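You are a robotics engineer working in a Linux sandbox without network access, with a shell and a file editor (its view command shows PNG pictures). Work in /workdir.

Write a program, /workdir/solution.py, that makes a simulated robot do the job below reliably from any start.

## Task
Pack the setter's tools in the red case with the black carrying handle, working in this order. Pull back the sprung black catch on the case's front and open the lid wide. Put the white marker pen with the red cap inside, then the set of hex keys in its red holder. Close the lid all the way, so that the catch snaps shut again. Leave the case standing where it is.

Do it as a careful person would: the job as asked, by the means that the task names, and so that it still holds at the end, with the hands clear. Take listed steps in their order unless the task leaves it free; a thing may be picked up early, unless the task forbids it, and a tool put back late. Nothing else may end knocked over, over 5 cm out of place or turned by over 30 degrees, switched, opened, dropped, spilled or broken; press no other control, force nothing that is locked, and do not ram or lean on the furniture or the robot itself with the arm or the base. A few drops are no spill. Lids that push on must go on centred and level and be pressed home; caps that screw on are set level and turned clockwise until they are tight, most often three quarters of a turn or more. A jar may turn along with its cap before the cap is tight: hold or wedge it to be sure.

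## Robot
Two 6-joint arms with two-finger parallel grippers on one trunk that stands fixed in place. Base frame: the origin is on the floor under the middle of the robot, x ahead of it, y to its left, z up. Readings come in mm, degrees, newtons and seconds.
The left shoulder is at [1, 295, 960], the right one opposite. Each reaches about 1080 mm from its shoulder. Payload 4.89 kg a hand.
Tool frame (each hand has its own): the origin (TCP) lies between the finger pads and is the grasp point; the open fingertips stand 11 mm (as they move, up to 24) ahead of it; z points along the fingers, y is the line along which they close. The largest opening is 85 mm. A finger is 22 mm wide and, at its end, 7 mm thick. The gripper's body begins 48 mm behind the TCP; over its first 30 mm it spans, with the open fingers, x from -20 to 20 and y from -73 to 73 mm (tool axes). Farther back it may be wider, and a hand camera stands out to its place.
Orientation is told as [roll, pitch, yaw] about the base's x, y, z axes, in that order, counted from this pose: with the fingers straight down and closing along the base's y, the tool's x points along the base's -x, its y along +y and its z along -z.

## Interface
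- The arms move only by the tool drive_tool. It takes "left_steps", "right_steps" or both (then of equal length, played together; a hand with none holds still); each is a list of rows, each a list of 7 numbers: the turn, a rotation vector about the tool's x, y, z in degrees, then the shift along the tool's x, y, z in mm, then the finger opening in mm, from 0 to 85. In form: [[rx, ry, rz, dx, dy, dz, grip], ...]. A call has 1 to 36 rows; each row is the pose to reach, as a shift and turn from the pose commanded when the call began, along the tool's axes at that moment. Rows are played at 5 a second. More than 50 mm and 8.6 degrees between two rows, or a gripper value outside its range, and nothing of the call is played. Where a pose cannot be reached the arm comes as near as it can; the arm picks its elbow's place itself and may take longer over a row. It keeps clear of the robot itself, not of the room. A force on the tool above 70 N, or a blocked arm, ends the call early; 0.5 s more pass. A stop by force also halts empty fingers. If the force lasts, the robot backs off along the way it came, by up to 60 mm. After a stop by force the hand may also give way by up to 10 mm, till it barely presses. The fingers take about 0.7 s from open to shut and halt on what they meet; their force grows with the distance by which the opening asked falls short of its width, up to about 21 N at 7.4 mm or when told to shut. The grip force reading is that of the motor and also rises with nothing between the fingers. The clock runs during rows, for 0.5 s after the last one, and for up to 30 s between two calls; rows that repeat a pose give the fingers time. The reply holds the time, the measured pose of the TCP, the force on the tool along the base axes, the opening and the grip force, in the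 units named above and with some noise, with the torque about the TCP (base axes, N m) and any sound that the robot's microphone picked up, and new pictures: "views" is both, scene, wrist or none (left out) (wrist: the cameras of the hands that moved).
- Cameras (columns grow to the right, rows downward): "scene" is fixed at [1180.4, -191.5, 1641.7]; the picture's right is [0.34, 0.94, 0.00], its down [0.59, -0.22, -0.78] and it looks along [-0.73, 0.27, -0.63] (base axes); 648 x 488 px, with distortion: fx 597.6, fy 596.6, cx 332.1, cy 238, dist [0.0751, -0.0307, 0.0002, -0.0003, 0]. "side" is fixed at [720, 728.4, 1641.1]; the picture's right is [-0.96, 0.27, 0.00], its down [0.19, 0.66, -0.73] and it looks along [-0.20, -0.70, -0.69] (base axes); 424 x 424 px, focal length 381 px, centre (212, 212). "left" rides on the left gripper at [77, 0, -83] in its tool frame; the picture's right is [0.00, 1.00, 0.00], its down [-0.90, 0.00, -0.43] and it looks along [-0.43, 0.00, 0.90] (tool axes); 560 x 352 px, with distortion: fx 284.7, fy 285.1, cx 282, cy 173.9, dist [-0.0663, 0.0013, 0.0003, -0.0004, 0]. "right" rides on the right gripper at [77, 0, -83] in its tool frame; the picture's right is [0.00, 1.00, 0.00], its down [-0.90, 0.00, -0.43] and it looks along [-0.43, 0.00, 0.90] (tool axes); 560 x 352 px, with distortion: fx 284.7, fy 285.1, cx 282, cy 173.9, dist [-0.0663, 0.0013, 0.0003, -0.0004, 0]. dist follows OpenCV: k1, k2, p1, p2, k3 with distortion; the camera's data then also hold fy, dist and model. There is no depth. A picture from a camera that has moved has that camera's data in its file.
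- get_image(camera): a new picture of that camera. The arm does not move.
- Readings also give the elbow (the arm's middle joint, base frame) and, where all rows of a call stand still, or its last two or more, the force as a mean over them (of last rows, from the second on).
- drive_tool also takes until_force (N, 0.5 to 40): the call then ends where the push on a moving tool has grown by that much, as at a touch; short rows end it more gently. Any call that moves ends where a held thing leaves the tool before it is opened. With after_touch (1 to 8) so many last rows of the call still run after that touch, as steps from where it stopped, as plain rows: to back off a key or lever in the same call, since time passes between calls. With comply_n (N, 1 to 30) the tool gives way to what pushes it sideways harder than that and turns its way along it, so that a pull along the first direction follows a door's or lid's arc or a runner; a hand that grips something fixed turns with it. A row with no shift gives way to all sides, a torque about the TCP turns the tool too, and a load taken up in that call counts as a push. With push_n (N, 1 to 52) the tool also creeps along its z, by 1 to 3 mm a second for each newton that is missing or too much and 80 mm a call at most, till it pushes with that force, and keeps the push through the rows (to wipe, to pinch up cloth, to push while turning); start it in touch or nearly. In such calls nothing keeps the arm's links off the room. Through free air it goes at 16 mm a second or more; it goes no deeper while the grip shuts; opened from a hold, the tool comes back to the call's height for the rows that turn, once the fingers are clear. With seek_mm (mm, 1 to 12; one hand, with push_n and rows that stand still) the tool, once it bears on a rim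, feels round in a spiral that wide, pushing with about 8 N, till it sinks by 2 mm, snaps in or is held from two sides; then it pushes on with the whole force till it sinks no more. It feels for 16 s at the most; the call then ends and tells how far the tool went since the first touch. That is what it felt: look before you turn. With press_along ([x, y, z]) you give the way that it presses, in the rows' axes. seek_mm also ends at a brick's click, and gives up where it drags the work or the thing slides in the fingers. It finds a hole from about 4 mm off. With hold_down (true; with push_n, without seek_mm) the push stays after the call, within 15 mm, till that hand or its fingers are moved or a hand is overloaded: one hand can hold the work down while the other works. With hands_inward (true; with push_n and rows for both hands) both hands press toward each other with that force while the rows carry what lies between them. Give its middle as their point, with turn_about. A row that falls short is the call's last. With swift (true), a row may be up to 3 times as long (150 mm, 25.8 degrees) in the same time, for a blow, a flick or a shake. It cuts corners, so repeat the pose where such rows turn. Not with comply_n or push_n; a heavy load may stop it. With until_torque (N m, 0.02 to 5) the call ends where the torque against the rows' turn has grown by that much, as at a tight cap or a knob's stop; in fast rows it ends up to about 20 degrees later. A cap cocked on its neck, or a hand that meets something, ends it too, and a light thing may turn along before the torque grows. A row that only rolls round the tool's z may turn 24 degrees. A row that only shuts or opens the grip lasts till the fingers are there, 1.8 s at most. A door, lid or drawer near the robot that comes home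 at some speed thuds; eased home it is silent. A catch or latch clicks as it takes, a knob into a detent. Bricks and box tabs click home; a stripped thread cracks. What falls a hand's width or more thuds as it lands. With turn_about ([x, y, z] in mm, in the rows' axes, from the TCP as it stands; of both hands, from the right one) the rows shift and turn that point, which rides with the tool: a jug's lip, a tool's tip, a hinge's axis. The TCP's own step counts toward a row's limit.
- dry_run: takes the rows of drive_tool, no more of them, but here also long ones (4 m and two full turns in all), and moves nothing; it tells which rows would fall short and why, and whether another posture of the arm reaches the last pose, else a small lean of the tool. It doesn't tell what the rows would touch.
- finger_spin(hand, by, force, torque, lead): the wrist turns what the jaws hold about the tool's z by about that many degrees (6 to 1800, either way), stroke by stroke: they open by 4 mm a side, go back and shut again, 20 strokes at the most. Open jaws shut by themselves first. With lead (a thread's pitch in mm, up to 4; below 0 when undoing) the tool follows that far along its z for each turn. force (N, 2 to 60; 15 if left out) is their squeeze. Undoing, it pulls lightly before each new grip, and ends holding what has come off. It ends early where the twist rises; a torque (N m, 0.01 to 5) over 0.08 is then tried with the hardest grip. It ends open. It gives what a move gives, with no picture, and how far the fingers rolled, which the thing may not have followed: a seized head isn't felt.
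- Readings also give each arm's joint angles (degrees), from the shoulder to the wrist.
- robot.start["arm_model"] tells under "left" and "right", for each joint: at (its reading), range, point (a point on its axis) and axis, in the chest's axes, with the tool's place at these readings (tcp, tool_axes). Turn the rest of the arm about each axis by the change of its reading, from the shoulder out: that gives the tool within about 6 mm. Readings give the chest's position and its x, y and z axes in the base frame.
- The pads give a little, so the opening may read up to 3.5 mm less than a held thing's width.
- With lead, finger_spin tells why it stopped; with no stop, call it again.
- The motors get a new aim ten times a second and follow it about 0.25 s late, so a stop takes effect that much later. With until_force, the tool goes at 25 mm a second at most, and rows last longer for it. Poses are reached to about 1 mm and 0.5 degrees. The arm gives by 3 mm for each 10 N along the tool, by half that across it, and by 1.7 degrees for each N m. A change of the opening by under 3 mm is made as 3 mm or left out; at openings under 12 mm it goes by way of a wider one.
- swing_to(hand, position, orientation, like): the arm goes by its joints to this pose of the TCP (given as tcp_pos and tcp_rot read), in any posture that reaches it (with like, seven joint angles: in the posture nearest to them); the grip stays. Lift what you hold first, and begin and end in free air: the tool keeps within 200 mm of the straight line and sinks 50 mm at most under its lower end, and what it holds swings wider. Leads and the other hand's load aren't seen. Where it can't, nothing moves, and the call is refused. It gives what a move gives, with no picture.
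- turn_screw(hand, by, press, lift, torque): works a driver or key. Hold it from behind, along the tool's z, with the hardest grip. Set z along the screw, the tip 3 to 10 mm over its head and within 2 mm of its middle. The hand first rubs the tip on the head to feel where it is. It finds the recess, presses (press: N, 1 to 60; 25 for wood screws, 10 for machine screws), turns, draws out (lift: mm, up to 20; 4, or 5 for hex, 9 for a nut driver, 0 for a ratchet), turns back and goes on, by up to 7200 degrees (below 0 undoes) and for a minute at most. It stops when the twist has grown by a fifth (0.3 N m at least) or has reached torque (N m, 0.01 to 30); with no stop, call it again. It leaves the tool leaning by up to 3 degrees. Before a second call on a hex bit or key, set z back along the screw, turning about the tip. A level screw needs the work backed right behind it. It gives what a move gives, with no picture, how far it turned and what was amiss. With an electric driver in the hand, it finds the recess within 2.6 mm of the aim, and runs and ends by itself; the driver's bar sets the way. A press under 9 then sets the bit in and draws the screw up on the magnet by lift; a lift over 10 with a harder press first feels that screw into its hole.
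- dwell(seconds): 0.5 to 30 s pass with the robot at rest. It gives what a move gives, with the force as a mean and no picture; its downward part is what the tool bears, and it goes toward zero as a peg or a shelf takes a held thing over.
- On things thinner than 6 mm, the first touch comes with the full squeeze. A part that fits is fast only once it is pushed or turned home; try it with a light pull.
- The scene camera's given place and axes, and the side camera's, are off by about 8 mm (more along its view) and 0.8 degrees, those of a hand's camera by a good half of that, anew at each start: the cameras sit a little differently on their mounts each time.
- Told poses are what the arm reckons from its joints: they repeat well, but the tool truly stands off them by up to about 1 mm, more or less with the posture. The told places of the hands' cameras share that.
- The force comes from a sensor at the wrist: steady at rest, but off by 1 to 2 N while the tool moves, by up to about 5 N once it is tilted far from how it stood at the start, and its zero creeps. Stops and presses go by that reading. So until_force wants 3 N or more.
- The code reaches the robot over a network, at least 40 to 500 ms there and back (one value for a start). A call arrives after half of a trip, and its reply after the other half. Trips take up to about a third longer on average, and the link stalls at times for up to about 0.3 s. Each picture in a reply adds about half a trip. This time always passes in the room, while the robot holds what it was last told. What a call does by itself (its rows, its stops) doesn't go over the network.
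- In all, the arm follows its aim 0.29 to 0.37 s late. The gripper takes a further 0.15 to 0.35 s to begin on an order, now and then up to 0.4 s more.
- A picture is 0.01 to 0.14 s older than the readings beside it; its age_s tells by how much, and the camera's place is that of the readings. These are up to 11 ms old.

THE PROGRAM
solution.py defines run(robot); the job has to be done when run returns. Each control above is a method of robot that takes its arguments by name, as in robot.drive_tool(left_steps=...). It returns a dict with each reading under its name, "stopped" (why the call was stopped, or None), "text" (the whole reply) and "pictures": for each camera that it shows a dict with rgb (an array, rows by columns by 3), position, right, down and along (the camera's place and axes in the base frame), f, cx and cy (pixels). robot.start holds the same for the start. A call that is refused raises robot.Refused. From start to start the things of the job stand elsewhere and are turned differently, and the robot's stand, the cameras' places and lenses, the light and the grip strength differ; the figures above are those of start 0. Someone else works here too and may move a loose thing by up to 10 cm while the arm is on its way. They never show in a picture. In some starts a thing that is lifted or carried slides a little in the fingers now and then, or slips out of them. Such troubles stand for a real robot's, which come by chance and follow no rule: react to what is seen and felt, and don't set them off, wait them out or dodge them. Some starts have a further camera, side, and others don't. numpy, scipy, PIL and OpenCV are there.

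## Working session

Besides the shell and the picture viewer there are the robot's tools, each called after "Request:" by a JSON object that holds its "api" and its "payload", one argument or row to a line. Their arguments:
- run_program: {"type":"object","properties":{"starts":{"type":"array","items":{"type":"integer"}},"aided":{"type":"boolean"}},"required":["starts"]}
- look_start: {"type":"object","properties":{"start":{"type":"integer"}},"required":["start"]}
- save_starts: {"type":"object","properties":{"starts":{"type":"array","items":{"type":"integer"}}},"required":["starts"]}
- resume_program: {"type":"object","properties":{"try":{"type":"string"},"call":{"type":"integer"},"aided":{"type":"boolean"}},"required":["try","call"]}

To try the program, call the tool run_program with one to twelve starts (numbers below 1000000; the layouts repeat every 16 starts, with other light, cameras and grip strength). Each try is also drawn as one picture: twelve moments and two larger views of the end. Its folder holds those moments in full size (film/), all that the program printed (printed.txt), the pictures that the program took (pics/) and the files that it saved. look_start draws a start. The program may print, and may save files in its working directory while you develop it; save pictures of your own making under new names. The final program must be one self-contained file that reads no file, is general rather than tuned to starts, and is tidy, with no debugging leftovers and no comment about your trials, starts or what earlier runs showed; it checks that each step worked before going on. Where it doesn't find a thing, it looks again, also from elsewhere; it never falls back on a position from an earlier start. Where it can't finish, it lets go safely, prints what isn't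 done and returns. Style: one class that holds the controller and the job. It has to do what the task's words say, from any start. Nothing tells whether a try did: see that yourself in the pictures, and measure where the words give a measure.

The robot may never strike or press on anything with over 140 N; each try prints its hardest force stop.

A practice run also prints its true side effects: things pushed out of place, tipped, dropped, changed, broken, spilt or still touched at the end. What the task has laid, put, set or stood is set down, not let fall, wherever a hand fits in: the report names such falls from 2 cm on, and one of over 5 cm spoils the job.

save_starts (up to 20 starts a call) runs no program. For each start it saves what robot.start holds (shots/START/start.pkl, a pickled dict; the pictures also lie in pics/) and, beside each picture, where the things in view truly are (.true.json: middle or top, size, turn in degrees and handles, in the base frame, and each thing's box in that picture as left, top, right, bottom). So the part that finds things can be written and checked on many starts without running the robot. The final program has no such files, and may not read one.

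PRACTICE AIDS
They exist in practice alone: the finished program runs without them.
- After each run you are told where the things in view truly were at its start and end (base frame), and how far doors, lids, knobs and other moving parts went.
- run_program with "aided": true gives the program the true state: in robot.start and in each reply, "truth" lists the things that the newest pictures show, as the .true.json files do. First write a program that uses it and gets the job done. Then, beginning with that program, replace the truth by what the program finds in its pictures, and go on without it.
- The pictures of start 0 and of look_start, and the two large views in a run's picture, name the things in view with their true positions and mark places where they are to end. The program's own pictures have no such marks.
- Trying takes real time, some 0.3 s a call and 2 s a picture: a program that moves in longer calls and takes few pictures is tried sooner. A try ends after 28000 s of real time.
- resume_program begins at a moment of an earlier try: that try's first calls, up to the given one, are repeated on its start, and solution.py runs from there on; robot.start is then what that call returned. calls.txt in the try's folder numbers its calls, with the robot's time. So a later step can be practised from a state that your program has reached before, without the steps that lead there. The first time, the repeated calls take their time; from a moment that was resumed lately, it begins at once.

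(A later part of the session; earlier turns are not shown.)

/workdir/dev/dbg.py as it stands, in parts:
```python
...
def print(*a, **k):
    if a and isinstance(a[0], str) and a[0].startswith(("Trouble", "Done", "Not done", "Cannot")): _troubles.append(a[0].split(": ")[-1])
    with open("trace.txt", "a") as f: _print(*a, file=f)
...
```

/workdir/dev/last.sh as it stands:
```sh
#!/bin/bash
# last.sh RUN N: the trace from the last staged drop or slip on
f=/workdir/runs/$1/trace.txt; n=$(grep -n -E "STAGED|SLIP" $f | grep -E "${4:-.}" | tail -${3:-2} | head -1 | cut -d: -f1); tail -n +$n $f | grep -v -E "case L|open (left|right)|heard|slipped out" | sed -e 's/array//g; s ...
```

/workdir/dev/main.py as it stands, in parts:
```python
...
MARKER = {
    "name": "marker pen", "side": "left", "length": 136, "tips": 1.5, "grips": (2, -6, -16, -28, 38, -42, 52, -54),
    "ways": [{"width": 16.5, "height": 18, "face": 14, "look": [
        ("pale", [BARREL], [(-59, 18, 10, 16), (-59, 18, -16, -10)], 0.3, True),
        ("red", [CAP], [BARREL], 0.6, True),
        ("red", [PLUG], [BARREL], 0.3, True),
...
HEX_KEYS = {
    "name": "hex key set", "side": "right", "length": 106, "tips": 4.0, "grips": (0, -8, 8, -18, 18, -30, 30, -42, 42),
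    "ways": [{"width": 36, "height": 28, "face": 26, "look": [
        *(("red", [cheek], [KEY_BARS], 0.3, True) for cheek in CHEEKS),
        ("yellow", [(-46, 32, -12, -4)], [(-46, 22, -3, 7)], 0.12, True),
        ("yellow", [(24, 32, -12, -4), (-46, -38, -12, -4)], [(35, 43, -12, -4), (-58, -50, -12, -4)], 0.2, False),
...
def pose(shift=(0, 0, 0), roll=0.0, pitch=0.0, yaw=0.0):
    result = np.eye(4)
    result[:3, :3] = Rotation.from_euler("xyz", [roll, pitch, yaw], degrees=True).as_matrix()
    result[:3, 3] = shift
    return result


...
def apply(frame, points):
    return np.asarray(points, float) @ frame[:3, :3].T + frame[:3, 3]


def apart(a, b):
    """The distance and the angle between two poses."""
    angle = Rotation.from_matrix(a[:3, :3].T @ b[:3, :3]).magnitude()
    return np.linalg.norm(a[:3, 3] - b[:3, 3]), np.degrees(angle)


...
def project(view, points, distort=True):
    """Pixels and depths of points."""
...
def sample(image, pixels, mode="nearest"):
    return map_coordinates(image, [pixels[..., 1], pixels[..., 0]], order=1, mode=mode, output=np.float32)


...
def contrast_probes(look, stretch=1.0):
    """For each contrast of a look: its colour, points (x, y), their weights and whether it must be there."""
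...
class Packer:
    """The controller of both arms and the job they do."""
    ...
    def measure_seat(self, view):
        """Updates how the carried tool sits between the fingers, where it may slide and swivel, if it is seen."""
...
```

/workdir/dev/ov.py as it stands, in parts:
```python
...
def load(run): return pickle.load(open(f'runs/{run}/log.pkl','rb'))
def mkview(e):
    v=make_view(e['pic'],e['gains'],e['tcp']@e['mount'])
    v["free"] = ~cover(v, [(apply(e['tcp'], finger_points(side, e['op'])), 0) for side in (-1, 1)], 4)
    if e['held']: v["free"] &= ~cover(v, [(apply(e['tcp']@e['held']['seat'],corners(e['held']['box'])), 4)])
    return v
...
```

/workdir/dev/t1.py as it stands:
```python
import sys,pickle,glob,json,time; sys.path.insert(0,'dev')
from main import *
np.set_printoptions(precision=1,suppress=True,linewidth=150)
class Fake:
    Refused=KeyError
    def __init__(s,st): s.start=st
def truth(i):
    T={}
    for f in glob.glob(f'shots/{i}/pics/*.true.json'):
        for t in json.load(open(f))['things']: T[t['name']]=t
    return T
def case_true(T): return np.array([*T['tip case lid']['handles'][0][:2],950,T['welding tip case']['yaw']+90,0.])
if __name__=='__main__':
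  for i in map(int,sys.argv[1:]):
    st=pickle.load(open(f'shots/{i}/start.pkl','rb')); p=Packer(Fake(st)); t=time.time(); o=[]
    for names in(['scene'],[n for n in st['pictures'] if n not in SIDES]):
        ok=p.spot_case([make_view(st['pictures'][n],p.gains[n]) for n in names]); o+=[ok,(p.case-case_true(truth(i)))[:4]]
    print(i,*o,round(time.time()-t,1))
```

Request:
{"api": "run_program", "payload": {
  "starts": [218,219,220,221,222,223],
  "aided": true
}}

```text
start 218: the program ran to its end; ended at 513 s after 209 calls; force stops 0; side effects: paint marker was dropped, not set down; marker pen was let fall 7 cm into its place; picture: runs/030_start218/film.png
truly, at the start (base frame, mm): tip case lid middle [612.0, 26.0, 1026.0], turned to -0.0 degrees (shut 0.0, open 100.0); marker pen middle [598.0, 374.0, 829.0], turned -56.0 degrees; welding tip case middle [614.0, 26.0, 983.0], turned -106.0 degrees; hex key set middle [554.0, -430.0, 834.0], turned 114.0 degrees; tip case catch middle [537.0, 47.0, 1003.0], turned to -0.0 degrees (shut 0.0, open 40.0)
truly, at the end (base frame, mm): tip case lid middle [708.0, 0.0, 1084.0], turned to 100.0 degrees (shut 0.0, open 100.0); marker pen middle [619.0, 59.0, 964.0], turned 34.0 degrees; welding tip case middle [613.0, 26.0, 983.0], turned -106.0 degrees; hex key set middle [554.0, -430.0, 834.0], turned 114.0 degrees; tip case catch middle [700.0, 2.0, 1165.0], turned to -0.0 degrees (shut 0.0, open 40.0); taped carton middle [650.0, 0.0, 885.0], turned -90.0 degrees; round table index button middle [781.0, 241.0, 865.0], slid to -0.0 (shut 0.0, open 4.0); stud middle [849.0, 111.0, 841.0], turned 88.0 degrees; stud middle [838.0, 120.0, 831.0], turned 175.0 degrees; stud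 middle [861.0, 125.0, 840.0], turned -87.0 degrees; steel cup middle [860.0, 120.0, 845.0], turned -90.0 degrees; round table power switch middle [781.0, 302.0, 872.0], turned to 0.0 degrees (shut 0.0, open 90.0); stud middle [853.0, 120.0, 831.0], turned -5.0 degrees; stud middle [867.0, 119.0, 831.0], turned 175.0 degrees; stud middle [882.0, 120.0, 831.0], turned -5.0 degrees
truly, parts that move: tip case lid turns from 0 (shut) to 100 (open) degrees: -0 at the start, -0 to 100 on the way, 100 at the end; tip case catch turns from 0 (shut) to 40 (open) degrees: -0 at the start, -0 to 30.5 on the way, -0 at the end; round table power switch turns from 0 (shut) to 90 (open) degrees: 0 at the start, 0 to 0 on the way, 0 at the end; round table index button slides from 0 (shut) to 4 (open) mm: -0 at the start, -0 to -0 on the way, -0 at the end; gauge plunger slides from 0 (shut) to 70 (open) mm: 0 at the start, 0 to 0 on the way, 0 at the end; small round table turns from 0 (shut) to 360 (open) degrees: -0 at the start, -0 to -0 on the way, -0 at the end
staged 5 {'packing the marker pen, packing the hex key se': 1}

start 219: the program ran to its end; ended at 1849 s after 665 calls; force stops 0; side effects: paint marker was dropped, not set down; hex keys was dropped, not set down; marker pen was let fall 9 cm into its place; hex key set was let fall 8 cm into its place; picture: runs/030_start219/film.png
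truly, at the start (base frame, mm): tip case lid middle [646.0, 49.0, 1026.0], turned to -0.0 degrees (shut 0.0, open 100.0); marker pen middle [660.0, 256.0, 829.0], turned 144.0 degrees; welding tip case middle [647.0, 48.0, 983.0], turned -132.0 degrees; hex key set middle [674.0, -362.0, 834.0], turned -175.0 degrees; tip case catch middle [587.0, 102.0, 1003.0], turned to -0.0 degrees (shut 0.0, open 40.0); taped carton middle [650.0, 0.0, 885.0], turned -90.0 degrees
truly, at the end (base frame, mm): tip case lid middle [641.0, 49.0, 1026.0], turned to -0.0 degrees (shut 0.0, open 100.0); marker pen middle [661.0, 97.0, 963.0], turned -170.0 degrees; welding tip case middle [642.0, 47.0, 983.0], turned -132.0 degrees; hex key set middle [633.0, 48.0, 968.0], turned -172.0 degrees; tip case catch middle [583.0, 101.0, 1003.0], turned to -0.0 degrees (shut 0.0, open 40.0); round table power switch middle [781.0, 302.0, 872.0], turned to 0.0 degrees (shut 0.0, open 90.0); round table index button middle [781.0, 241.0, 865.0], slid to -0.0 (shut 0.0, open 4.0)
truly, parts that move: tip case lid turns from 0 (shut) to 100 (open) degrees: -0 at the start, -0 to 100 on the way, -0 at the end; tip case catch turns from 0 (shut) to 40 (open) degrees: -0 at the start, -0 to 37.6 on the way, -0 at the end; round table power switch turns from 0 (shut) to 90 (open) degrees: 0 at the start, 0 to 0 on the way, 0 at the end; round table index button slides from 0 (shut) to 4 (open) mm: -0 at the start, -0 to -0 on the way, -0 at the end; gauge plunger slides from 0 (shut) to 70 (open) mm: 0 at the start, 0 to 0 on the way, 0 at the end; first press button slides from 0 (shut) to 4 (open) mm: -0 at the start, -0 to -0 on the way, -0 at the end; reset button slides from 0 (shut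) to 4 (open) mm: -0 at the start, -0 to -0 on the way, -0 at the end; jog button slides from 0 (shut) to 4 (open) mm: -0 at the start, -0 to -0 on the way, -0 at the end
staged 8 {'the marker pen has been moved.': 1, 'the marker pen sits badly in the fingers.': 1, 'the fingers met something on their way down.': 4, 'there is no room to take the hex key set.': 1, 'the fingers shut to 0 mm, not on the hex key s': 1, 'the hex key set sits badly in the fingers.': 2, 'both tools are in the case and its catch is sh': 1}

start 220: the program ran to its end; ended at 1125 s after 439 calls; force stops 0; side effects: paint marker was dropped, not set down; marker pen was let fall 13 cm into its place; picture: runs/030_start220/film.png
truly, at the start (base frame, mm): tip case lid middle [756.0, 115.0, 1026.0], turned to -0.0 degrees (shut 0.0, open 100.0); marker pen middle [754.0, 296.0, 829.0], turned 5.0 degrees; welding tip case middle [758.0, 115.0, 983.0], turned -65.0 degrees; hex key set middle [701.0, -263.0, 834.0], turned -60.0 degrees; tip case catch middle [686.0, 82.0, 1003.0], turned to -0.0 degrees (shut 0.0, open 40.0)
truly, at the end (base frame, mm): tip case lid middle [754.0, 112.0, 1026.0], turned to -0.0 degrees (shut 0.0, open 100.0); marker pen middle [735.0, 144.0, 964.0], turned -26.0 degrees; welding tip case middle [755.0, 113.0, 983.0], turned -65.0 degrees; hex key set middle [752.0, 80.0, 972.0], turned -35.0 degrees; tip case catch middle [683.0, 79.0, 1003.0], turned to -0.0 degrees (shut 0.0, open 40.0); round table power switch middle [881.0, 402.0, 872.0], turned to 0.0 degrees (shut 0.0, open 90.0); round table index button middle [881.0, 341.0, 865.0], slid to -0.0 (shut 0.0, open 4.0); bare studded flange middle [885.0, -315.0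, 837.0], turned -98.0 degrees; taped carton middle [750.0, 100.0, 885.0], turned -90.0 degrees
truly, parts that move: tip case lid turns from 0 (shut) to 100 (open) degrees: -0 at the start, -0 to 100 on the way, -0 at the end; tip case catch turns from 0 (shut) to 40 (open) degrees: -0 at the start, -0 to 35.9 on the way, -0 at the end; round table index button slides from 0 (shut) to 4 (open) mm: -0 at the start, -0 to -0 on the way, -0 at the end; round table power switch turns from 0 (shut) to 90 (open) degrees: 0 at the start, 0 to 0 on the way, 0 at the end; first press button slides from 0 (shut) to 4 (open) mm: -0 at the start, -0 to -0 on the way, -0 at the end; gauge plunger slides from 0 (shut) to 70 (open) mm: 0 at the start, 0 to 0 on the way, 0 at the end; scale power button slides from 0 (shut) to 4 (open) mm: -0 at the start, -0 to -0 on the way, -0 at the end; small round table turns from 0 (shut) to 360 (open) degrees: -0 at the start, -0 to -0 on the way, -0 at the end
staged 8 {'the marker pen has been moved.': 1, 'the hex key set sits badly in the fingers.': 2, 'both tools are in the case and its catch is sh': 1}

start 221: the program ran to its end; ended at 792 s after 350 calls; force stops 0; side effects: paint marker was dropped, not set down; hex keys was dropped, not set down; marker pen was let fall 9 cm into its place; hex key set was let fall 8 cm into its place; picture: runs/030_start221/film.png
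truly, at the start (base frame, mm): tip case lid middle [693.0, 16.0, 1026.0], turned to -0.0 degrees (shut 0.0, open 100.0); marker pen middle [697.0, 403.0, 829.0], turned 12.0 degrees; welding tip case middle [695.0, 16.0, 983.0], turned -72.0 degrees; hex key set middle [725.0, -407.0, 834.0], turned -109.0 degrees; tip case catch middle [619.0, -9.0, 1003.0], turned to -0.0 degrees (shut 0.0, open 40.0)
truly, at the end (base frame, mm): tip case lid middle [689.0, 16.0, 1026.0], turned to -0.0 degrees (shut 0.0, open 100.0); marker pen middle [681.0, 47.0, 964.0], turned -33.0 degrees; welding tip case middle [691.0, 17.0, 983.0], turned -72.0 degrees; hex key set middle [705.0, -26.0, 968.0], turned 178.0 degrees; tip case catch middle [615.0, -7.0, 1003.0], turned to -0.0 degrees (shut 0.0, open 40.0); round table power switch middle [831.0, 302.0, 872.0], turned to 0.0 degrees (shut 0.0, open 90.0); round table index button middle [831.0, 241.0, 865.0], slid to -0.0 (shut 0.0, open 4.0)
truly, parts that move: tip case lid turns from 0 (shut) to 100 (open) degrees: -0 at the start, -0 to 100 on the way, -0 at the end; tip case catch turns from 0 (shut) to 40 (open) degrees: -0 at the start, -0 to 37.6 on the way, -0 at the end; round table power switch turns from 0 (shut) to 90 (open) degrees: 0 at the start, 0 to 0 on the way, 0 at the end; round table index button slides from 0 (shut) to 4 (open) mm: -0 at the start, -0 to -0 on the way, -0 at the end; gauge plunger slides from 0 (shut) to 70 (open) mm: 0 at the start, 0 to 0 on the way, 0 at the end; small round table turns from 0 (shut) to 360 (open) degrees: -0 at the start, -0 to -0 on the way, -0 at the end; first press button slides from 0 (shut) to 4 (open) mm: -0 at the start, -0 to -0 on the way, -0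 at the end; reset button slides from 0 (shut) to 4 (open) mm: -0 at the start, -0 to -0 on the way, -0 at the end
staged 8 {'both tools are in the case and its catch is sh': 1}

start 222: the program ran to its end; ended at 2227 s after 433 calls; force stops 0; side effects: hex keys on the floor; paint marker was dropped, not set down; marker pen was let fall 6 cm into its place; picture: runs/030_start222/film.png
truly, at the start (base frame, mm): tip case lid middle [669.0, 50.0, 1026.0], turned to -0.0 degrees (shut 0.0, open 100.0); marker pen middle [623.0, 458.0, 829.0], turned 103.0 degrees; welding tip case middle [671.0, 50.0, 983.0], turned -60.0 degrees; hex key set middle [576.0, -373.0, 834.0], turned -41.0 degrees; tip case catch middle [602.0, 10.0, 1003.0], turned to -0.0 degrees (shut 0.0, open 40.0); taped carton middle [700.0, 50.0, 885.0], turned -90.0 degrees
truly, at the end (base frame, mm): tip case lid middle [757.0, 102.0, 1084.0], turned to 100.0 degrees (shut 0.0, open 100.0); marker pen middle [652.0, 81.0, 962.0], turned 160.0 degrees; welding tip case middle [672.0, 53.0, 983.0], turned -60.0 degrees; tip case catch middle [750.0, 98.0, 1165.0], turned to -0.0 degrees (shut 0.0, open 40.0); round table power switch middle [831.0, 352.0, 872.0], turned to 0.0 degrees (shut 0.0, open 90.0); round table index button middle [831.0, 291.0, 865.0], slid to -0.0 (shut 0.0, open 4.0); taped carton middle [700.0, 50.0, 885.0], turned -90.0 degrees; stud middle [888.0, 170.0, 831.0], turned 175.0 degrees; stud middle [911.0, 175.0, 840.0], turned -87.0 degrees; stud middle [899.0, 161.0, 841.0], turned 88.0 degrees; steel cup middle [910.0, 170.0, 845.0], turned -90.0 degrees; stud middle [917.0, 169.0, 831.0], turned 175.0 degrees
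truly, parts that move: tip case lid turns from 0 (shut) to 100 (open) degrees: -0 at the start, -0 to 100 on the way, 100 at the end; tip case catch turns from 0 (shut) to 40 (open) degrees: -0 at the start, -0 to 31.6 on the way, -0 at the end; round table power switch turns from 0 (shut) to 90 (open) degrees: 0 at the start, 0 to 0 on the way, 0 at the end; round table index button slides from 0 (shut) to 4 (open) mm: -0 at the start, -0 to -0 on the way, -0 at the end; gauge plunger slides from 0 (shut) to 70 (open) mm: 0 at the start, 0 to 0 on the way, 0 at the end; small round table turns from 0 (shut) to 360 (open) degrees: -0 at the start, -0 to -0 on the way, -0 at the end; upper bench drawer slides from 0 (shut) to 360 (open) mm: 0 at the start, 0 to 0 on the way, 0 at the end; first press button slides from 0 (shut) to 4 (open) mm: -0 at the start, -0 to -0 on the way, -0 at the end
staged 6 {'the hex key set is nowhere to be seen.': 6, 'packing the hex key set, closing the lid, clea': 1}

start 223: the program ran to its end; ended at 1007 s after 428 calls; force stops 0; side effects: hex keys was dropped, not set down; marker pen was let fall 4 cm into its place; hex key set was let fall 6 cm into its place; picture: runs/030_start223/film.png
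truly, at the start (base frame, mm): tip case lid middle [546.0, 24.0, 1026.0], turned to -0.0 degrees (shut 0.0, open 100.0); marker pen middle [536.0, 374.0, 829.0], turned 145.0 degrees; welding tip case middle [548.0, 23.0, 983.0], turned -114.0 degrees; hex key set middle [551.0, -235.0, 834.0], turned -153.0 degrees; tip case catch middle [475.0, 55.0, 1003.0], turned to -0.0 degrees (shut 0.0, open 40.0); taped carton middle [600.0, 0.0, 885.0], turned -90.0 degrees
truly, at the end (base frame, mm): tip case lid middle [543.0, 24.0, 1026.0], turned to -0.0 degrees (shut 0.0, open 100.0); marker pen middle [559.0, 58.0, 962.0], turned -71.0 degrees; welding tip case middle [545.0, 24.0, 983.0], turned -113.0 degrees; hex key set middle [512.0, -52.0, 968.0], turned 150.0 degrees; tip case catch middle [471.0, 54.0, 1003.0], turned to -0.0 degrees (shut 0.0, open 40.0); round table power switch middle [731.0, 302.0, 872.0], turned to 0.0 degrees (shut 0.0, open 90.0)
truly, parts that move: tip case lid turns from 0 (shut) to 100 (open) degrees: -0 at the start, -0 to 100 on the way, -0 at the end; tip case catch turns from 0 (shut) to 40 (open) degrees: -0 at the start, -0 to 38.1 on the way, -0 at the end; round table power switch turns from 0 (shut) to 90 (open) degrees: 0 at the start, 0 to 0 on the way, 0 at the end; round table index button slides from 0 (shut) to 4 (open) mm: -0 at the start, -0 to -0 on the way, -0 at the end; gauge plunger slides from 0 (shut) to 70 (open) mm: 0 at the start, 0 to 0 on the way, 0 at the end; small round table turns from 0 (shut) to 360 (open) degrees: -0 at the start, -0 to -0 on the way, -0 at the end; scale tare button slides from 0 (shut) to 4 (open) mm: -0 at the start, -0 to -0 on the way, -0 at the end; upper bench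 drawer slides from 0 (shut) to 360 (open) mm: 0 at the start, 0 to 0 on the way, 0 at the end
staged 7 {'the marker pen sits badly in the fingers.': 3, 'the fingers met something on their way down.': 2, 'both tools are in the case and its catch is sh': 1}
```

```bash
cd /workdir; bash dev/last.sh 030_start218 12 1; echo; tail -15 runs/030_start218/trace.txt | cut -c1-250; echo; bash dev/last.sh 030_start222 8 1
```

```text
[508s c207] SLIP marker pen after 4.7s from origin [-0.1 0. 85.1] in case [ -1.6 37.1 115. ] stopped in row 7 (left hand): the held thing left the tool; the commanded pose is now the measured one
Not done: packing the marker pen, packing the hex key set, closing the lid, clearing the hands.
[513s c209] cpu 62 packed {}

[479s c195] find L62 marker pen ('case', array([616.9,  60.7, 962.4]), 33.8, 1, 2.11) 5.0 true ([618.0, 61.0, 964.0], 33.0, 36)
[479s c195] inspect L62 ('case', array([617.2,  61.5, 962.4]), 33, 'slope', 0) clutter None true ([618.0, 61.0, 964.0], 33.0, 36, [950.0, 977.0])
[479s c195] grasp ([2.0, 0.0, 17.0], [0.0, -0.0, 33.0], 38.5) 16.7
[488s c198] grasp ([2.0, 0.0, 17.0], [0.0, -0.0, 34.0], 38.5) 16.7
[495s c201] feel left 0.3 None [0.0, 0.0, -0.6]
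[500s c203] feel left 2.9 touch [-0.2, 0.3, 1.1]
[503s c205] open left 0 -> 16.5 33.8
[505s c206] seat L66 [ 1.8  0.  17.4] -> [ 1.7  0.  15.4] tilt -1.0 True true [ 1.6 -1.5 15.6]
[505s c206] place [ 1.3 33.5 28.5] [ 0.  1. 50.] room 17.0
[508s c207] STOP stopped in row 7 (left hand): the held thing left the tool; the commanded pose is now the measured one
[508s c207] SLIP marker pen after 4.7s from origin [-0.1  0.  85.1] in case [ -1.6  37.1 115. ] stopped in row 7 (left hand): the held thing left the tool; the commanded pose is now the measured one
Trouble packing the marker pen: the marker pen slipped out of the fingers.
[510s c208] open left 10.0 -> 9.9 0.1
Not done: packing the marker pen, packing the hex key set, closing the lid, clearing the hands.
[513s c209] cpu 62 packed {}

[550s c263] SLIP hex key set after 16.7s from origin [110.9 396.8 232.8] in case [-46.2 -83. 129.8] None
[563s c270] find L88 hex key set None None true ([153.0, -283.0, 18.0], -23.0, 90)
[598s c273] find L89 hex key set None None true ([153.0, -283.0, 18.0], -23.0, 90)
[629s c276] find L90 hex key set None None true ([153.0, -283.0, 18.0], -23.0, 90)
[664s c279] find L91 hex key set None None true ([153.0, -283.0, 18.0], -23.0, 90)
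[690s c282] find L92 hex key set None None true ([153.0, -283.0, 18.0], -23.0, 90)
[710s c285] find L93 hex key set None None true ([153.0, -283.0, 18.0], -23.0, 90)
[745s c288] find L94 hex key set None None true ([153.0, -283.0, 18.0], -23.0, 90)
```

```bash
cd /workdir; grep -E "STAGED|SLIP|Trouble|push|inspect|grasp|feel left [0-9]{2}" runs/030_start219/trace.txt | sed -e 's/array//g; s/np.float64//g; s/  */ /g' | cut -c1-190 | tail -62
```

```text
[551s c249] inspect L84 ('case', ([642.2, 21.4, 961.4]), -162, 'slope', 0) clutter None true ([640.0, 22.0, 964.0], -162.0, 36, [950.0, 977.0])
[551s c249] grasp ([2.0, -3.0, 20.0], [-8.0, 0.0, 18.0], 26.5) 12.2
[588s c264] feel left 26.0 touch [1.2, -0.3, -0.4]
[609s c273] grasp ([0.0, 0.0, 14.0], [0.0, 0.0, 5.0], 58.0) 141.9
[642s c287] STAGED hex key set at [ -32. -143.5 130. ] -> case [ 234.9 -259. -114.6] -138 carton [ -2.5 -299.4 -115.9] -180.0 tilt 0 [820.0, 848.0]
[642s c287] SLIP hex key set after 11.2s from origin [-47.3 107.5 231.3] in case [ 187.4 -238.9 130. ] None
Trouble packing the hex key set: the hex key set slipped out of the fingers.
[680s c303] inspect L102 ('bench', ([ 645.6, -300.6, 832.6]), -179, 'slope', 0) clutter 224 true ([647.0, -301.0, 834.0], -180.0, 0, [820.0, 848.0])
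[680s c303] grasp ([0.0, 0.0, 14.0], [0.0, -0.0, 1.0], 58.0) 80.9
[713s c315] SLIP hex key set after 5.9s from origin [-0.1 0. 70.8] in case [ 232.9 -260.4 -30.8] stopped in row 6 (right hand): the held thing left the tool; the commanded pose is now the me
Trouble packing the hex key set: the hex key set slipped out of the fingers.
[750s c331] inspect L112 ('bench', ([ 644.2, -300.5, 832.6]), -179, 'slope', 0) clutter 295 true ([646.0, -300.0, 834.0], -179.0, 0, [820.0, 848.0])
[792s c345] STAGED hex key set at [ 108.5 -205.6 130. ] -> case [ 117.9 -206.9 -114.6] -134 carton [ -54.5 -182.4 -115.9] -176.0 tilt 0 [820.0, 848.0]
[792s c345] SLIP hex key set after 12.8s from origin [-76.8 172.9 232.1] in case [ 59.3 -183.2 130.5] None
Trouble packing the hex key set: the hex key set slipped out of the fingers.
[827s c360] inspect L122 ('bench', ([ 593. , -183.6, 832.6]), -176, 'slope', 0) clutter 1583 true ([595.0, -184.0, 834.0], -176.0, 0, [820.0, 848.0])
[827s c360] grasp ([11.0, 11.0, 23.0], [24.0, -25.0, 4.0], 46.0) 5.2
[853s c368] feel left 13.6 touch [0.4, -0.2, 1.5]
Trouble packing the hex key set: the fingers met something on their way down.
[892s c384] inspect L131 ('bench', ([ 593.7, -183. , 832.6]), -176, 'slope', 0) clutter 1450 true ([596.0, -183.0, 834.0], -176.0, 0, [820.0, 848.0])
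[892s c384] grasp ([35.0, 11.0, 23.0], [24.0, -12.0, 4.0], 46.0) 5.5
[907s c387] grasp ([41.0, 11.0, 23.0], [24.0, -25.0, 4.0], 46.0) 6.8
[912s c389] grasp ([29.0, 11.0, 23.0], [24.0, -25.0, 4.0], 46.0) 5.9
[915s c391] grasp ([41.0, 11.0, 23.0], [24.0, -25.0, 4.0], 46.0) 6.8
[926s c396] feel left 14.3 touch [0.5, -0.1, 1.8]
Trouble packing the hex key set: the fingers met something on their way down.
[965s c412] inspect L142 ('bench', ([ 594.5, -182. , 832.6]), -176, 'slope', 0) clutter 1103 true ([596.0, -182.0, 834.0], -176.0, 0, [820.0, 848.0])
[965s c412] grasp ([-7.0, 11.0, 23.0], [24.0, -25.0, 4.0], 46.0) 2.4
[984s c417] grasp None None
Trouble packing the hex key set: there is no room to take the hex key set.
[1023s c433] inspect L150 ('bench', ([ 594.7, -182. , 832.6]), -176, 'slope', 0) clutter 2262 true ([596.0, -182.0, 834.0], -176.0, 0, [820.0, 848.0])
[1023s c433] grasp ([-7.0, 11.0, 23.0], [24.0, -25.0, 4.0], 46.0) 2.4
[1048s c441] feel left 13.8 touch [0.8, -0.1, 1.9]
Trouble packing the hex key set: the fingers met something on their way down.
[1087s c457] inspect L159 ('bench', ([ 595.6, -181.3, 832.6]), -176, 'slope', 0) clutter 2939 true ([597.0, -181.0, 834.0], -176.0, 0, [820.0, 848.0])
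[1087s c457] grasp None None
[1087s c457] push ([([-67. , 10.1, 14.9]), ([-21. , 10.1, 14.9])], ([ -0. , -24. , 93.7]), 'room', ([ 9.8, 12.5]))
[1153s c476] inspect L165 ('bench', ([ 550.1, -182.3, 832.6]), -178, 'slope', 0) clutter 817 true ([551.0, -182.0, 834.0], -177.0, 0, [820.0, 848.0])
[1153s c476] grasp ([53.0, 11.0, 23.0], [24.0, -25.0, 2.0], 46.0) 8.0
[1169s c479] grasp ([19.0, 11.0, 23.0], [24.0, -25.0, 3.0], 46.0) 4.1
[1183s c484] feel left 13.3 touch [0.6, -0.3, 1.5]
Trouble packing the hex key set: the fingers met something on their way down.
[1222s c500] inspect L174 ('bench', ([ 550.8, -181.7, 832.6]), -178, 'slope', 0) clutter 1578 true ([552.0, -182.0, 834.0], -178.0, 0, [820.0, 848.0])
[1222s c500] grasp ([53.0, 11.0, 23.0], [24.0, -25.0, 2.0], 46.0) 7.4
[1238s c503] grasp ([53.0, 11.0, 23.0], [24.0, -25.0, 3.0], 46.0) 8.1
Trouble packing the hex key set: the fingers shut to 0 mm, not on the hex key set.
[1408s c537] inspect L187 ('bench', ([ 559.9, -169.4, 833.1]), -179, 'slope', 0) clutter None true ([561.0, -169.0, 834.0], -179.0, 0, [820.0, 848.0])
[1408s c537] grasp None None
[1408s c537] push ([([-67. , 13.1, 14.4]), ([-21. , 13.1, 14.4])], ([ -0. , -32. , 90.8]), 'room', ([9. , 9.7]))
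[1474s c556] inspect L193 ('bench', ([ 514.9, -169. , 833.1]), -180, 'slope', 0) clutter 108 true ([516.0, -168.0, 834.0], -180.0, 0, [820.0, 848.0])
[1474s c556] grasp ([49.0, 0.0, 14.0], [0.0, -25.0, 0.0], 58.0) 13.4
[1518s c570] STAGED hex key set at [ 1.1 -86.7 139. ] -> case [-7.6 -8.3 18.9] -132 carton [-14.5 49.6 18.1] -174.0 tilt 180 [954.0, 982.0]
[1518s c570] SLIP hex key set after 13.5s from origin [150.9 169.2 240.5] in case [ 5.8 -59.5 140.2] None
Trouble packing the hex key set: the hex key set slipped out of the fingers.
[1584s c587] inspect L204 ('case', ([632.3, 47.5, 966.8]), -174, 'slope', 0) clutter None true ([635.0, 48.0, 968.0], -174.0, 180, [954.0, 982.0])
[1584s c587] grasp ([13.0, 11.0, 24.0], [24.0, -12.0, 6.0], 58.0) 11.6
[1598s c590] grasp ([13.0, 11.0, 24.0], [24.0, -12.0, 7.0], 58.0) 12.0
Trouble packing the hex key set: the hex key set sits badly in the fingers.
[1682s c616] inspect L215 ('case', ([632.8, 46.5, 966.9]), 7, 'slope', 0) clutter None true ([635.0, 47.0, 968.0], -173.0, 180, [954.0, 982.0])
[1682s c616] grasp ([-13.0, -11.0, 24.0], [24.0, -12.0, 7.0], 58.0) 10.6
Trouble packing the hex key set: the hex key set sits badly in the fingers.
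[1779s c645] inspect L226 ('case', ([632.6, 46.1, 966.8]), -172, 'slope', 0) clutter None true ([635.0, 46.0, 968.0], -172.0, 180, [954.0, 982.0])
```

```bash
cd /workdir; for s in 219 220 223; do echo == $s; grep -B7 -E "Trouble.*(has been moved|marker pen sits badly)" runs/030_start$s/trace.txt | grep -E "Trouble|inspect|grasp|seat|open .* 0 |feel" | sed -e 's/array//g; s/np.float64//g; s/  */ /g' | cut -c1-170; done; grep -B7 -E "Trouble.*(met something)" runs/030_start223/trace.txt | grep -E "Trouble|inspect|grasp|seat|open .* 0 |feel" | sed -e 's/array//g; s/np.float64//g; s/  */ /g' | cut -c1-170
```

```text
== 219
[160s c71] inspect L19 ('case', ([670.5, 72.4, 961.7]), -173, 'slope', 0) clutter None true ([668.0, 72.0, 964.0], -173.0, 72, [951.0, 977.0])
[160s c71] grasp ([2.0, 0.0, 17.0], [0.0, 0.0, 7.0], 38.5) 17.3
[174s c76] grasp ([2.0, -0.0, 17.0], [0.0, -0.0, 8.0], 38.5) 16.8
[177s c77] feel left 0.5 None [0.3, -0.7, 0.4]
Trouble packing the marker pen: the marker pen has been moved.
[419s c189] inspect L62 ('case', ([623.9, 39.7, 961.5]), -162, 'slope', 0) clutter None true ([621.0, 40.0, 962.0], -162.0, 36, [949.0, 976.0])
[419s c189] grasp ([2.0, 3.0, 19.0], [8.0, -0.0, 18.0], 38.5) 10.8
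[433s c195] feel left 0.4 None [0.5, -1.2, 0.0]
[437s c197] feel left 3.5 touch [0.8, -1.1, 1.0]
[441s c199] open left 0 -> 16.7 43.9
[442s c200] seat L66 [-2.4 0. 20.1] -> [-11. 0. 30.2] tilt 8.2 True true [ 0.1 1.3 19.1]
Trouble packing the marker pen: the marker pen sits badly in the fingers.
== 220
[83s c39] grasp ([2.0, 11.0, 25.0], [-24.0, -0.0, 5.0], 38.5) 22.2
[96s c45] feel left 0.4 None [-0.9, 0.1, 1.9]
Trouble packing the marker pen: the marker pen has been moved.
== 223
[149s c70] inspect L19 ('case', ([575.7, 49.5, 962.7]), -134, 'slope', 0) clutter None true ([575.0, 47.0, 963.0], -135.0, 179, [953.0, 972.0])
[149s c70] grasp ([2.0, -3.0, 20.0], [-8.0, -0.0, 46.0], 26.5) 10.3
[157s c73] grasp ([2.0, -3.0, 20.0], [-8.0, 0.0, 45.0], 26.5) 10.3
[163s c76] feel left 0.5 None [0.0, -0.1, 0.2]
[167s c78] feel left 2.8 touch [0.0, 0.3, 1.3]
[170s c80] open left 0 -> 16.8 30.5
[171s c81] seat L23 [-2.2 0. 19.6] -> [-10.7 0. 30.8] tilt 8.0 True true [ 0.3 -1.4 19.1]
Trouble packing the marker pen: the marker pen sits badly in the fingers.
[485s c225] inspect L75 ('case', ([558.4, 24.6, 962.9]), -99, 'slope', 0) clutter None true ([559.0, 24.0, 964.0], -100.0, 54, [950.0, 978.0])
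[485s c225] grasp ([2.0, -3.0, 19.0], [-8.0, 0.0, 81.0], 38.5) 9.6
[494s c228] grasp ([2.0, -3.0, 19.0], [-8.0, -0.0, 80.0], 38.5) 9.5
[500s c231] feel left 0.5 None [-1.6, -0.1, 0.7]
[504s c233] feel left 2.5 touch [-1.3, 0.6, 1.3]
[507s c235] open left 0 -> 16.8 30.8
[508s c236] seat L79 [-1.7 0. 19. ] -> [-9.4 0. 29.2] tilt 8.0 True true [ 0.7 0.2 17.2]
Trouble packing the marker pen: the marker pen sits badly in the fingers.
[545s c254] grasp ([2.0, -3.0, 20.0], [-8.0, 0.0, 81.0], 26.5) 14.0
[555s c257] grasp ([2.0, -3.0, 20.0], [-8.0, -0.0, 80.0], 26.5) 14.0
[558s c259] grasp ([2.0, -3.0, 20.0], [-8.0, -0.0, 79.0], 26.5) 13.9
[561s c260] feel left 0.5 None [-1.2, 1.1, 1.2]
[565s c262] feel left 2.4 touch [-0.4, 0.2, 1.2]
[568s c264] open left 0 -> 16.8 30.7
[569s c265] seat L90 [-1.8 0. 19.2] -> [-9.6 0. 28.9] tilt 8.1 True true [ 0.2 0.1 17.4]
Trouble packing the marker pen: the marker pen sits badly in the fingers.
[792s c350] grasp ([35.0, -11.0, 23.0], [-24.0, -12.0, -30.0], 46.0) 3.8
[804s c353] grasp ([35.0, -11.0, 23.0], [-24.0, -12.0, -31.0], 46.0) 5.0
[808s c355] grasp ([19.0, -11.0, 23.0], [-24.0, -25.0, -31.0], 46.0) 4.0
[812s c357] grasp ([23.0, -11.0, 23.0], [-24.0, -12.0, -32.0], 46.0) 4.6
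[816s c359] grasp ([35.0, -11.0, 23.0], [-24.0, -12.0, -31.0], 46.0) 5.0
[822s c362] feel left 0.5 None [-0.3, 0.0, 0.6]
[826s c364] feel left 9.6 touch [-0.1, -0.3, 1.8]
Trouble packing the hex key set: the fingers met something on their way down.
[876s c382] inspect L134 ('case', ([513.7, -51.4, 967.3]), 150, 'slope', 0) clutter None true ([514.0, -52.0, 968.0], 150.0, 0, [954.0, 982.0])
[876s c382] grasp ([19.0, -11.0, 23.0], [-24.0, -25.0, -30.0], 46.0) 2.3
[889s c385] grasp ([11.0, -11.0, 23.0], [-24.0, -25.0, -32.0], 46.0) 2.4
[892s c387] grasp ([11.0, -11.0, 23.0], [-24.0, -25.0, -31.0], 46.0) 2.2
[896s c388] feel left 0.8 None [0.3, -0.1, 0.8]
[899s c390] feel left 12.7 touch [0.3, -0.5, 0.7]
Trouble packing the hex key set: the fingers met something on their way down.
```

```bash
cd /workdir; cat dev/t4.py | head -40; cat > dev/t16.py <<'E'
"""scores measure_seat on logged views"""
import sys,re,glob,os,time; sys.path.insert(0,'dev')
from t4 import *
from multiprocessing import Pool
cv2.setNumThreads(1)
def job(d):
    L=load(d[5:]); out=[]
    for i,e in enumerate(L):
        h=e['held']
        if not h or h['hand']!=e['hand'] or not e.get('truth'): continue
        item=MARKER if h['item']['name'][0]=='m' else HEX_KEYS; t=e['truth'].get(item['name'])
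        true=apply(np.linalg.inv(e['tcp']),t['centre'])
        if abs(true[1])>8 or np.linalg.norm(true)>70: continue
        way=0 if item is MARKER else 1 if h['face'][2,3]==18 else 2 if t['tilt']>120 else 0
        res=[]
        for drop in (0,1):
            p=Packer.__new__(Packer); p.tcp=lambda hand:e['tcp']
            look=[c for c in item['ways'][way]['look'] if not (drop and c[0]=='light red' and not c[4])]
            p.held={**h,'probes':contrast_probes(look)}
            ok=p.measure_seat(mkview(e)); res.append((ok,*(p.held['seat'][:3,3]-true)[[0,2]]))
        first=apart(e['tcp'],h['origin'])[0]<5
        out.append(((item['name'][0],way,h['level'] if first else 'above'),f'{d[5:]}:{i}',res))
    return out
if __name__=='__main__':
    R={}
    with Pool(2) as P:
        for o in P.map(job,[d for d in sorted(glob.glob('runs/02[29]*')+glob.glob('runs/0[3-9]*')) if os.path.exists(d+'/log.pkl')],1):
            for k,n,r in o: R.setdefault(k,[]).append((n,r))
    for k in sorted(R):
        A=np.array([r for n,r in R[k]],float)
        for v in (0,1):
            ok=A[:,v,0]>0; e=A[ok,v,1:]
            print(k,v,len(A),'unseen',(~ok).sum(),'median',np.median(e,0).round(1),'big',(np.linalg.norm(e,axis=1)>7).sum(),[R[k][j][0] for j in np.where(~ok|(np.linalg.norm(A[:,v,1:],axis=1)>7))[0][:3]] if v else '')
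E
time python3 dev/t16.py
```

```text
import sys,pickle,glob,time; sys.path.insert(0,'dev')
from ov import *
from t1 import Fake
def packer(run,i):
    e=load(run)[i]; st=pickle.load(open(f"shots/{int(run.split('start')[1])%16}/start.pkl",'rb')); p=Packer(Fake(st))
    p.case=e['case'].copy(); p.carton=e['carton']; p.packed=e['packed']; p.held=e['held']; p.mount[e['hand']]=e['mount']; p.gains[e['hand']]=e['gains']
    p.readings[e['hand']+'_tcp_pos']=e['tcp'][:3,3]; p.readings[e['hand']+'_tcp_rot']=hand_angles(e['tcp']); p.readings[e['hand']+'_opening']=e['op']

    return p,e
if __name__=='__main__':
    p,e=packer('011_start3',11); h='left'
    t=time.time(); goal,op=p.plan_place(True); print(time.time()-t); above=p.within_reach(h,shifted(goal,z=85)); start=backed(e['tcp'],140)
    for hh in (130,190):
      route=[start,shifted(start,z=951+hh-start[2,3]),shifted(above,z=951+hh-above[2,3]),above]
      for a,b in zip(route,route[1:]):
        print([(int(p.hand_clearances([s],16,p.held)[0]),int(p.arm_clearance(h,s))) for s in steps_between(a,b,25)])
    print(p.posture(h,above)[0], p.robot.start['arm_model'][h]['range'])
('h', 0, 'above') 0 13 unseen 0 median [2.  2.9] big 0 
('h', 0, 'above') 1 13 unseen 0 median [1.8 2.9] big 0 []
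('h', 0, 'bench') 0 28 unseen 0 median [1.9 2.1] big 1 
('h', 0, 'bench') 1 28 unseen 0 median [2.1 1.9] big 1 ['030_start219:197']
('h', 0, 'carton') 0 6 unseen 0 median [0.5 9.3] big 3 
('h', 0, 'carton') 1 6 unseen 0 median [1.4 9.5] big 4 ['029_start214:85', '030_start220:96', '030_start220:108']
('h', 0, 'case') 0 3 unseen 0 median [2.  3.6] big 0 
('h', 0, 'case') 1 3 unseen 0 median [2.9 2.6] big 0 []
('h', 1, 'above') 0 3 unseen 0 median [ 2.7 -1.7] big 0 
('h', 1, 'above') 1 3 unseen 0 median [ 2.7 -1.7] big 0 []
('h', 1, 'bench') 0 3 unseen 0 median [-0.4  0.5] big 0 
('h', 1, 'bench') 1 3 unseen 0 median [-0.4  0.5] big 0 []
('h', 1, 'carton') 0 1 unseen 0 median [ 0.5 -0.5] big 0 
('h', 1, 'carton') 1 1 unseen 0 median [ 0.5 -0.5] big 0 []
('h', 1, 'case') 0 2 unseen 0 median [-0.2  1. ] big 0 
('h', 1, 'case') 1 2 unseen 0 median [-0.2  1. ] big 0 []
('h', 2, 'case') 0 2 unseen 2 median [nan nan] big 0 
('h', 2, 'case') 1 2 unseen 2 median [nan nan] big 0 ['030_start219:208', '030_start219:219']
('m', 0, 'above') 0 25 unseen 0 median [-1.4 -1. ] big 1 
('m', 0, 'above') 1 25 unseen 0 median [-1.4 -1. ] big 1 ['030_start219:89']
('m', 0, 'bench') 0 32 unseen 0 median [-0.8 -0.9] big 0 
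('m', 0, 'bench') 1 32 unseen 0 median [-0.7 -0.9] big 0 []
('m', 0, 'case') 0 58 unseen 0 median [-2.2  0. ] big 10 
('m', 0, 'case') 1 58 unseen 0 median [-1.9  0.7] big 8 ['029_start214:33', '029_start217:56', '030_start219:55']
('m', 0, 'rim') 0 1 unseen 0 median [-2.4  4.6] big 0 
('m', 0, 'rim') 1 1 unseen 0 median [-8.4  9.6] big 1 ['029_start216:23']
numpy/_core/fromnumeric.py:3860: RuntimeWarning: Mean of empty slice.
  return _methods._mean(a, axis=axis, dtype=dtype,
numpy/_core/_methods.py:136: RuntimeWarning: invalid value encountered in divide
  ret = um.true_divide(

real	0m26.547s
user	0m47.471s
sys	0m1.391s
```

```bash
cd /workdir; cat > dev/t17.py <<'E'
import sys; sys.path.insert(0,'dev')
from t4 import *
ims=[]
for a in sys.argv[1:]:
    run,i=a.split(':'); L=load(run); e=L[int(i)]; v=mkview(e); im=np.ascontiguousarray(e['pic']['rgb'][...,::-1])
    h=e['held']
    if h:
        item=MARKER if h['item']['name'][0]=='m' else HEX_KEYS; face=e['tcp']@h['seat']@h['face']
        way=0 if item is MARKER else 1 if h['face'][2,3]==18 else 2 if e['truth'][item['name']]['tilt']>120 else 0
    else:
        item=MARKER; way=0; t=e['truth'][item['name']]; face=pose(np.add(t['centre'],(0,0,5)),yaw=t['yaw']+(180 if len(sys.argv)>9 else 0))
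    pr=contrast_probes(item['ways'][way]['look'])
    cs=[]
    for colour,points,weights,needed in pr:
        px=project(v,points@face[:3,:2].T+face[:3,3])[0]; cs.append(round(float(weights@sample(v[colour],px)),2))
        if needed:
            for q,w in zip(px[::3],weights[::3]): cv2.circle(im,tuple(np.int32(q).tolist()),1,(255,255,0) if w>0 else (255,0,0),-1)
    print(a,cs); ims.append(im)
while len(ims)%2: ims.append(im*0)
cv2.imwrite('view/m.png',np.vstack([np.hstack(ims[k:k+2]) for k in range(0,len(ims),2)]))
E
grep -B4 -E "Trouble.*(has been moved)" runs/030_start2{19,20}/trace.txt | grep -o -E "L[0-9]+" | tr '\n' ' '; python3 - <<'E'
import sys; sys.path.insert(0,'dev')
from t4 import *
for r,c in (('030_start219',78),('030_start220',46)):
    print([(i,e['call']) for i,e in enumerate(load(r)) if abs(e['call']-c)<3])
E
python3 dev/t17.py 030_start223:23 030_start219:208 030_start219:22 030_start220:14
```

```text
L19 L7 L8 [(21, 76), (22, 78)]
[(10, 44), (11, 46)]
030_start223:23 [4.36, 1.64, 2.52, 1.97, 0.06]
030_start219:208 [1.26, 1.11, 1.09, -0.04, 1.07, 0.37, -0.15, -0.08, -0.22, 1.12, 0.7, 1.23, -0.2]
030_start219:22 [3.86, 1.44, 2.35, 1.44, 0.23]
030_start220:14 [1.95, 1.53, 2.79, 1.55, 1.94]
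```

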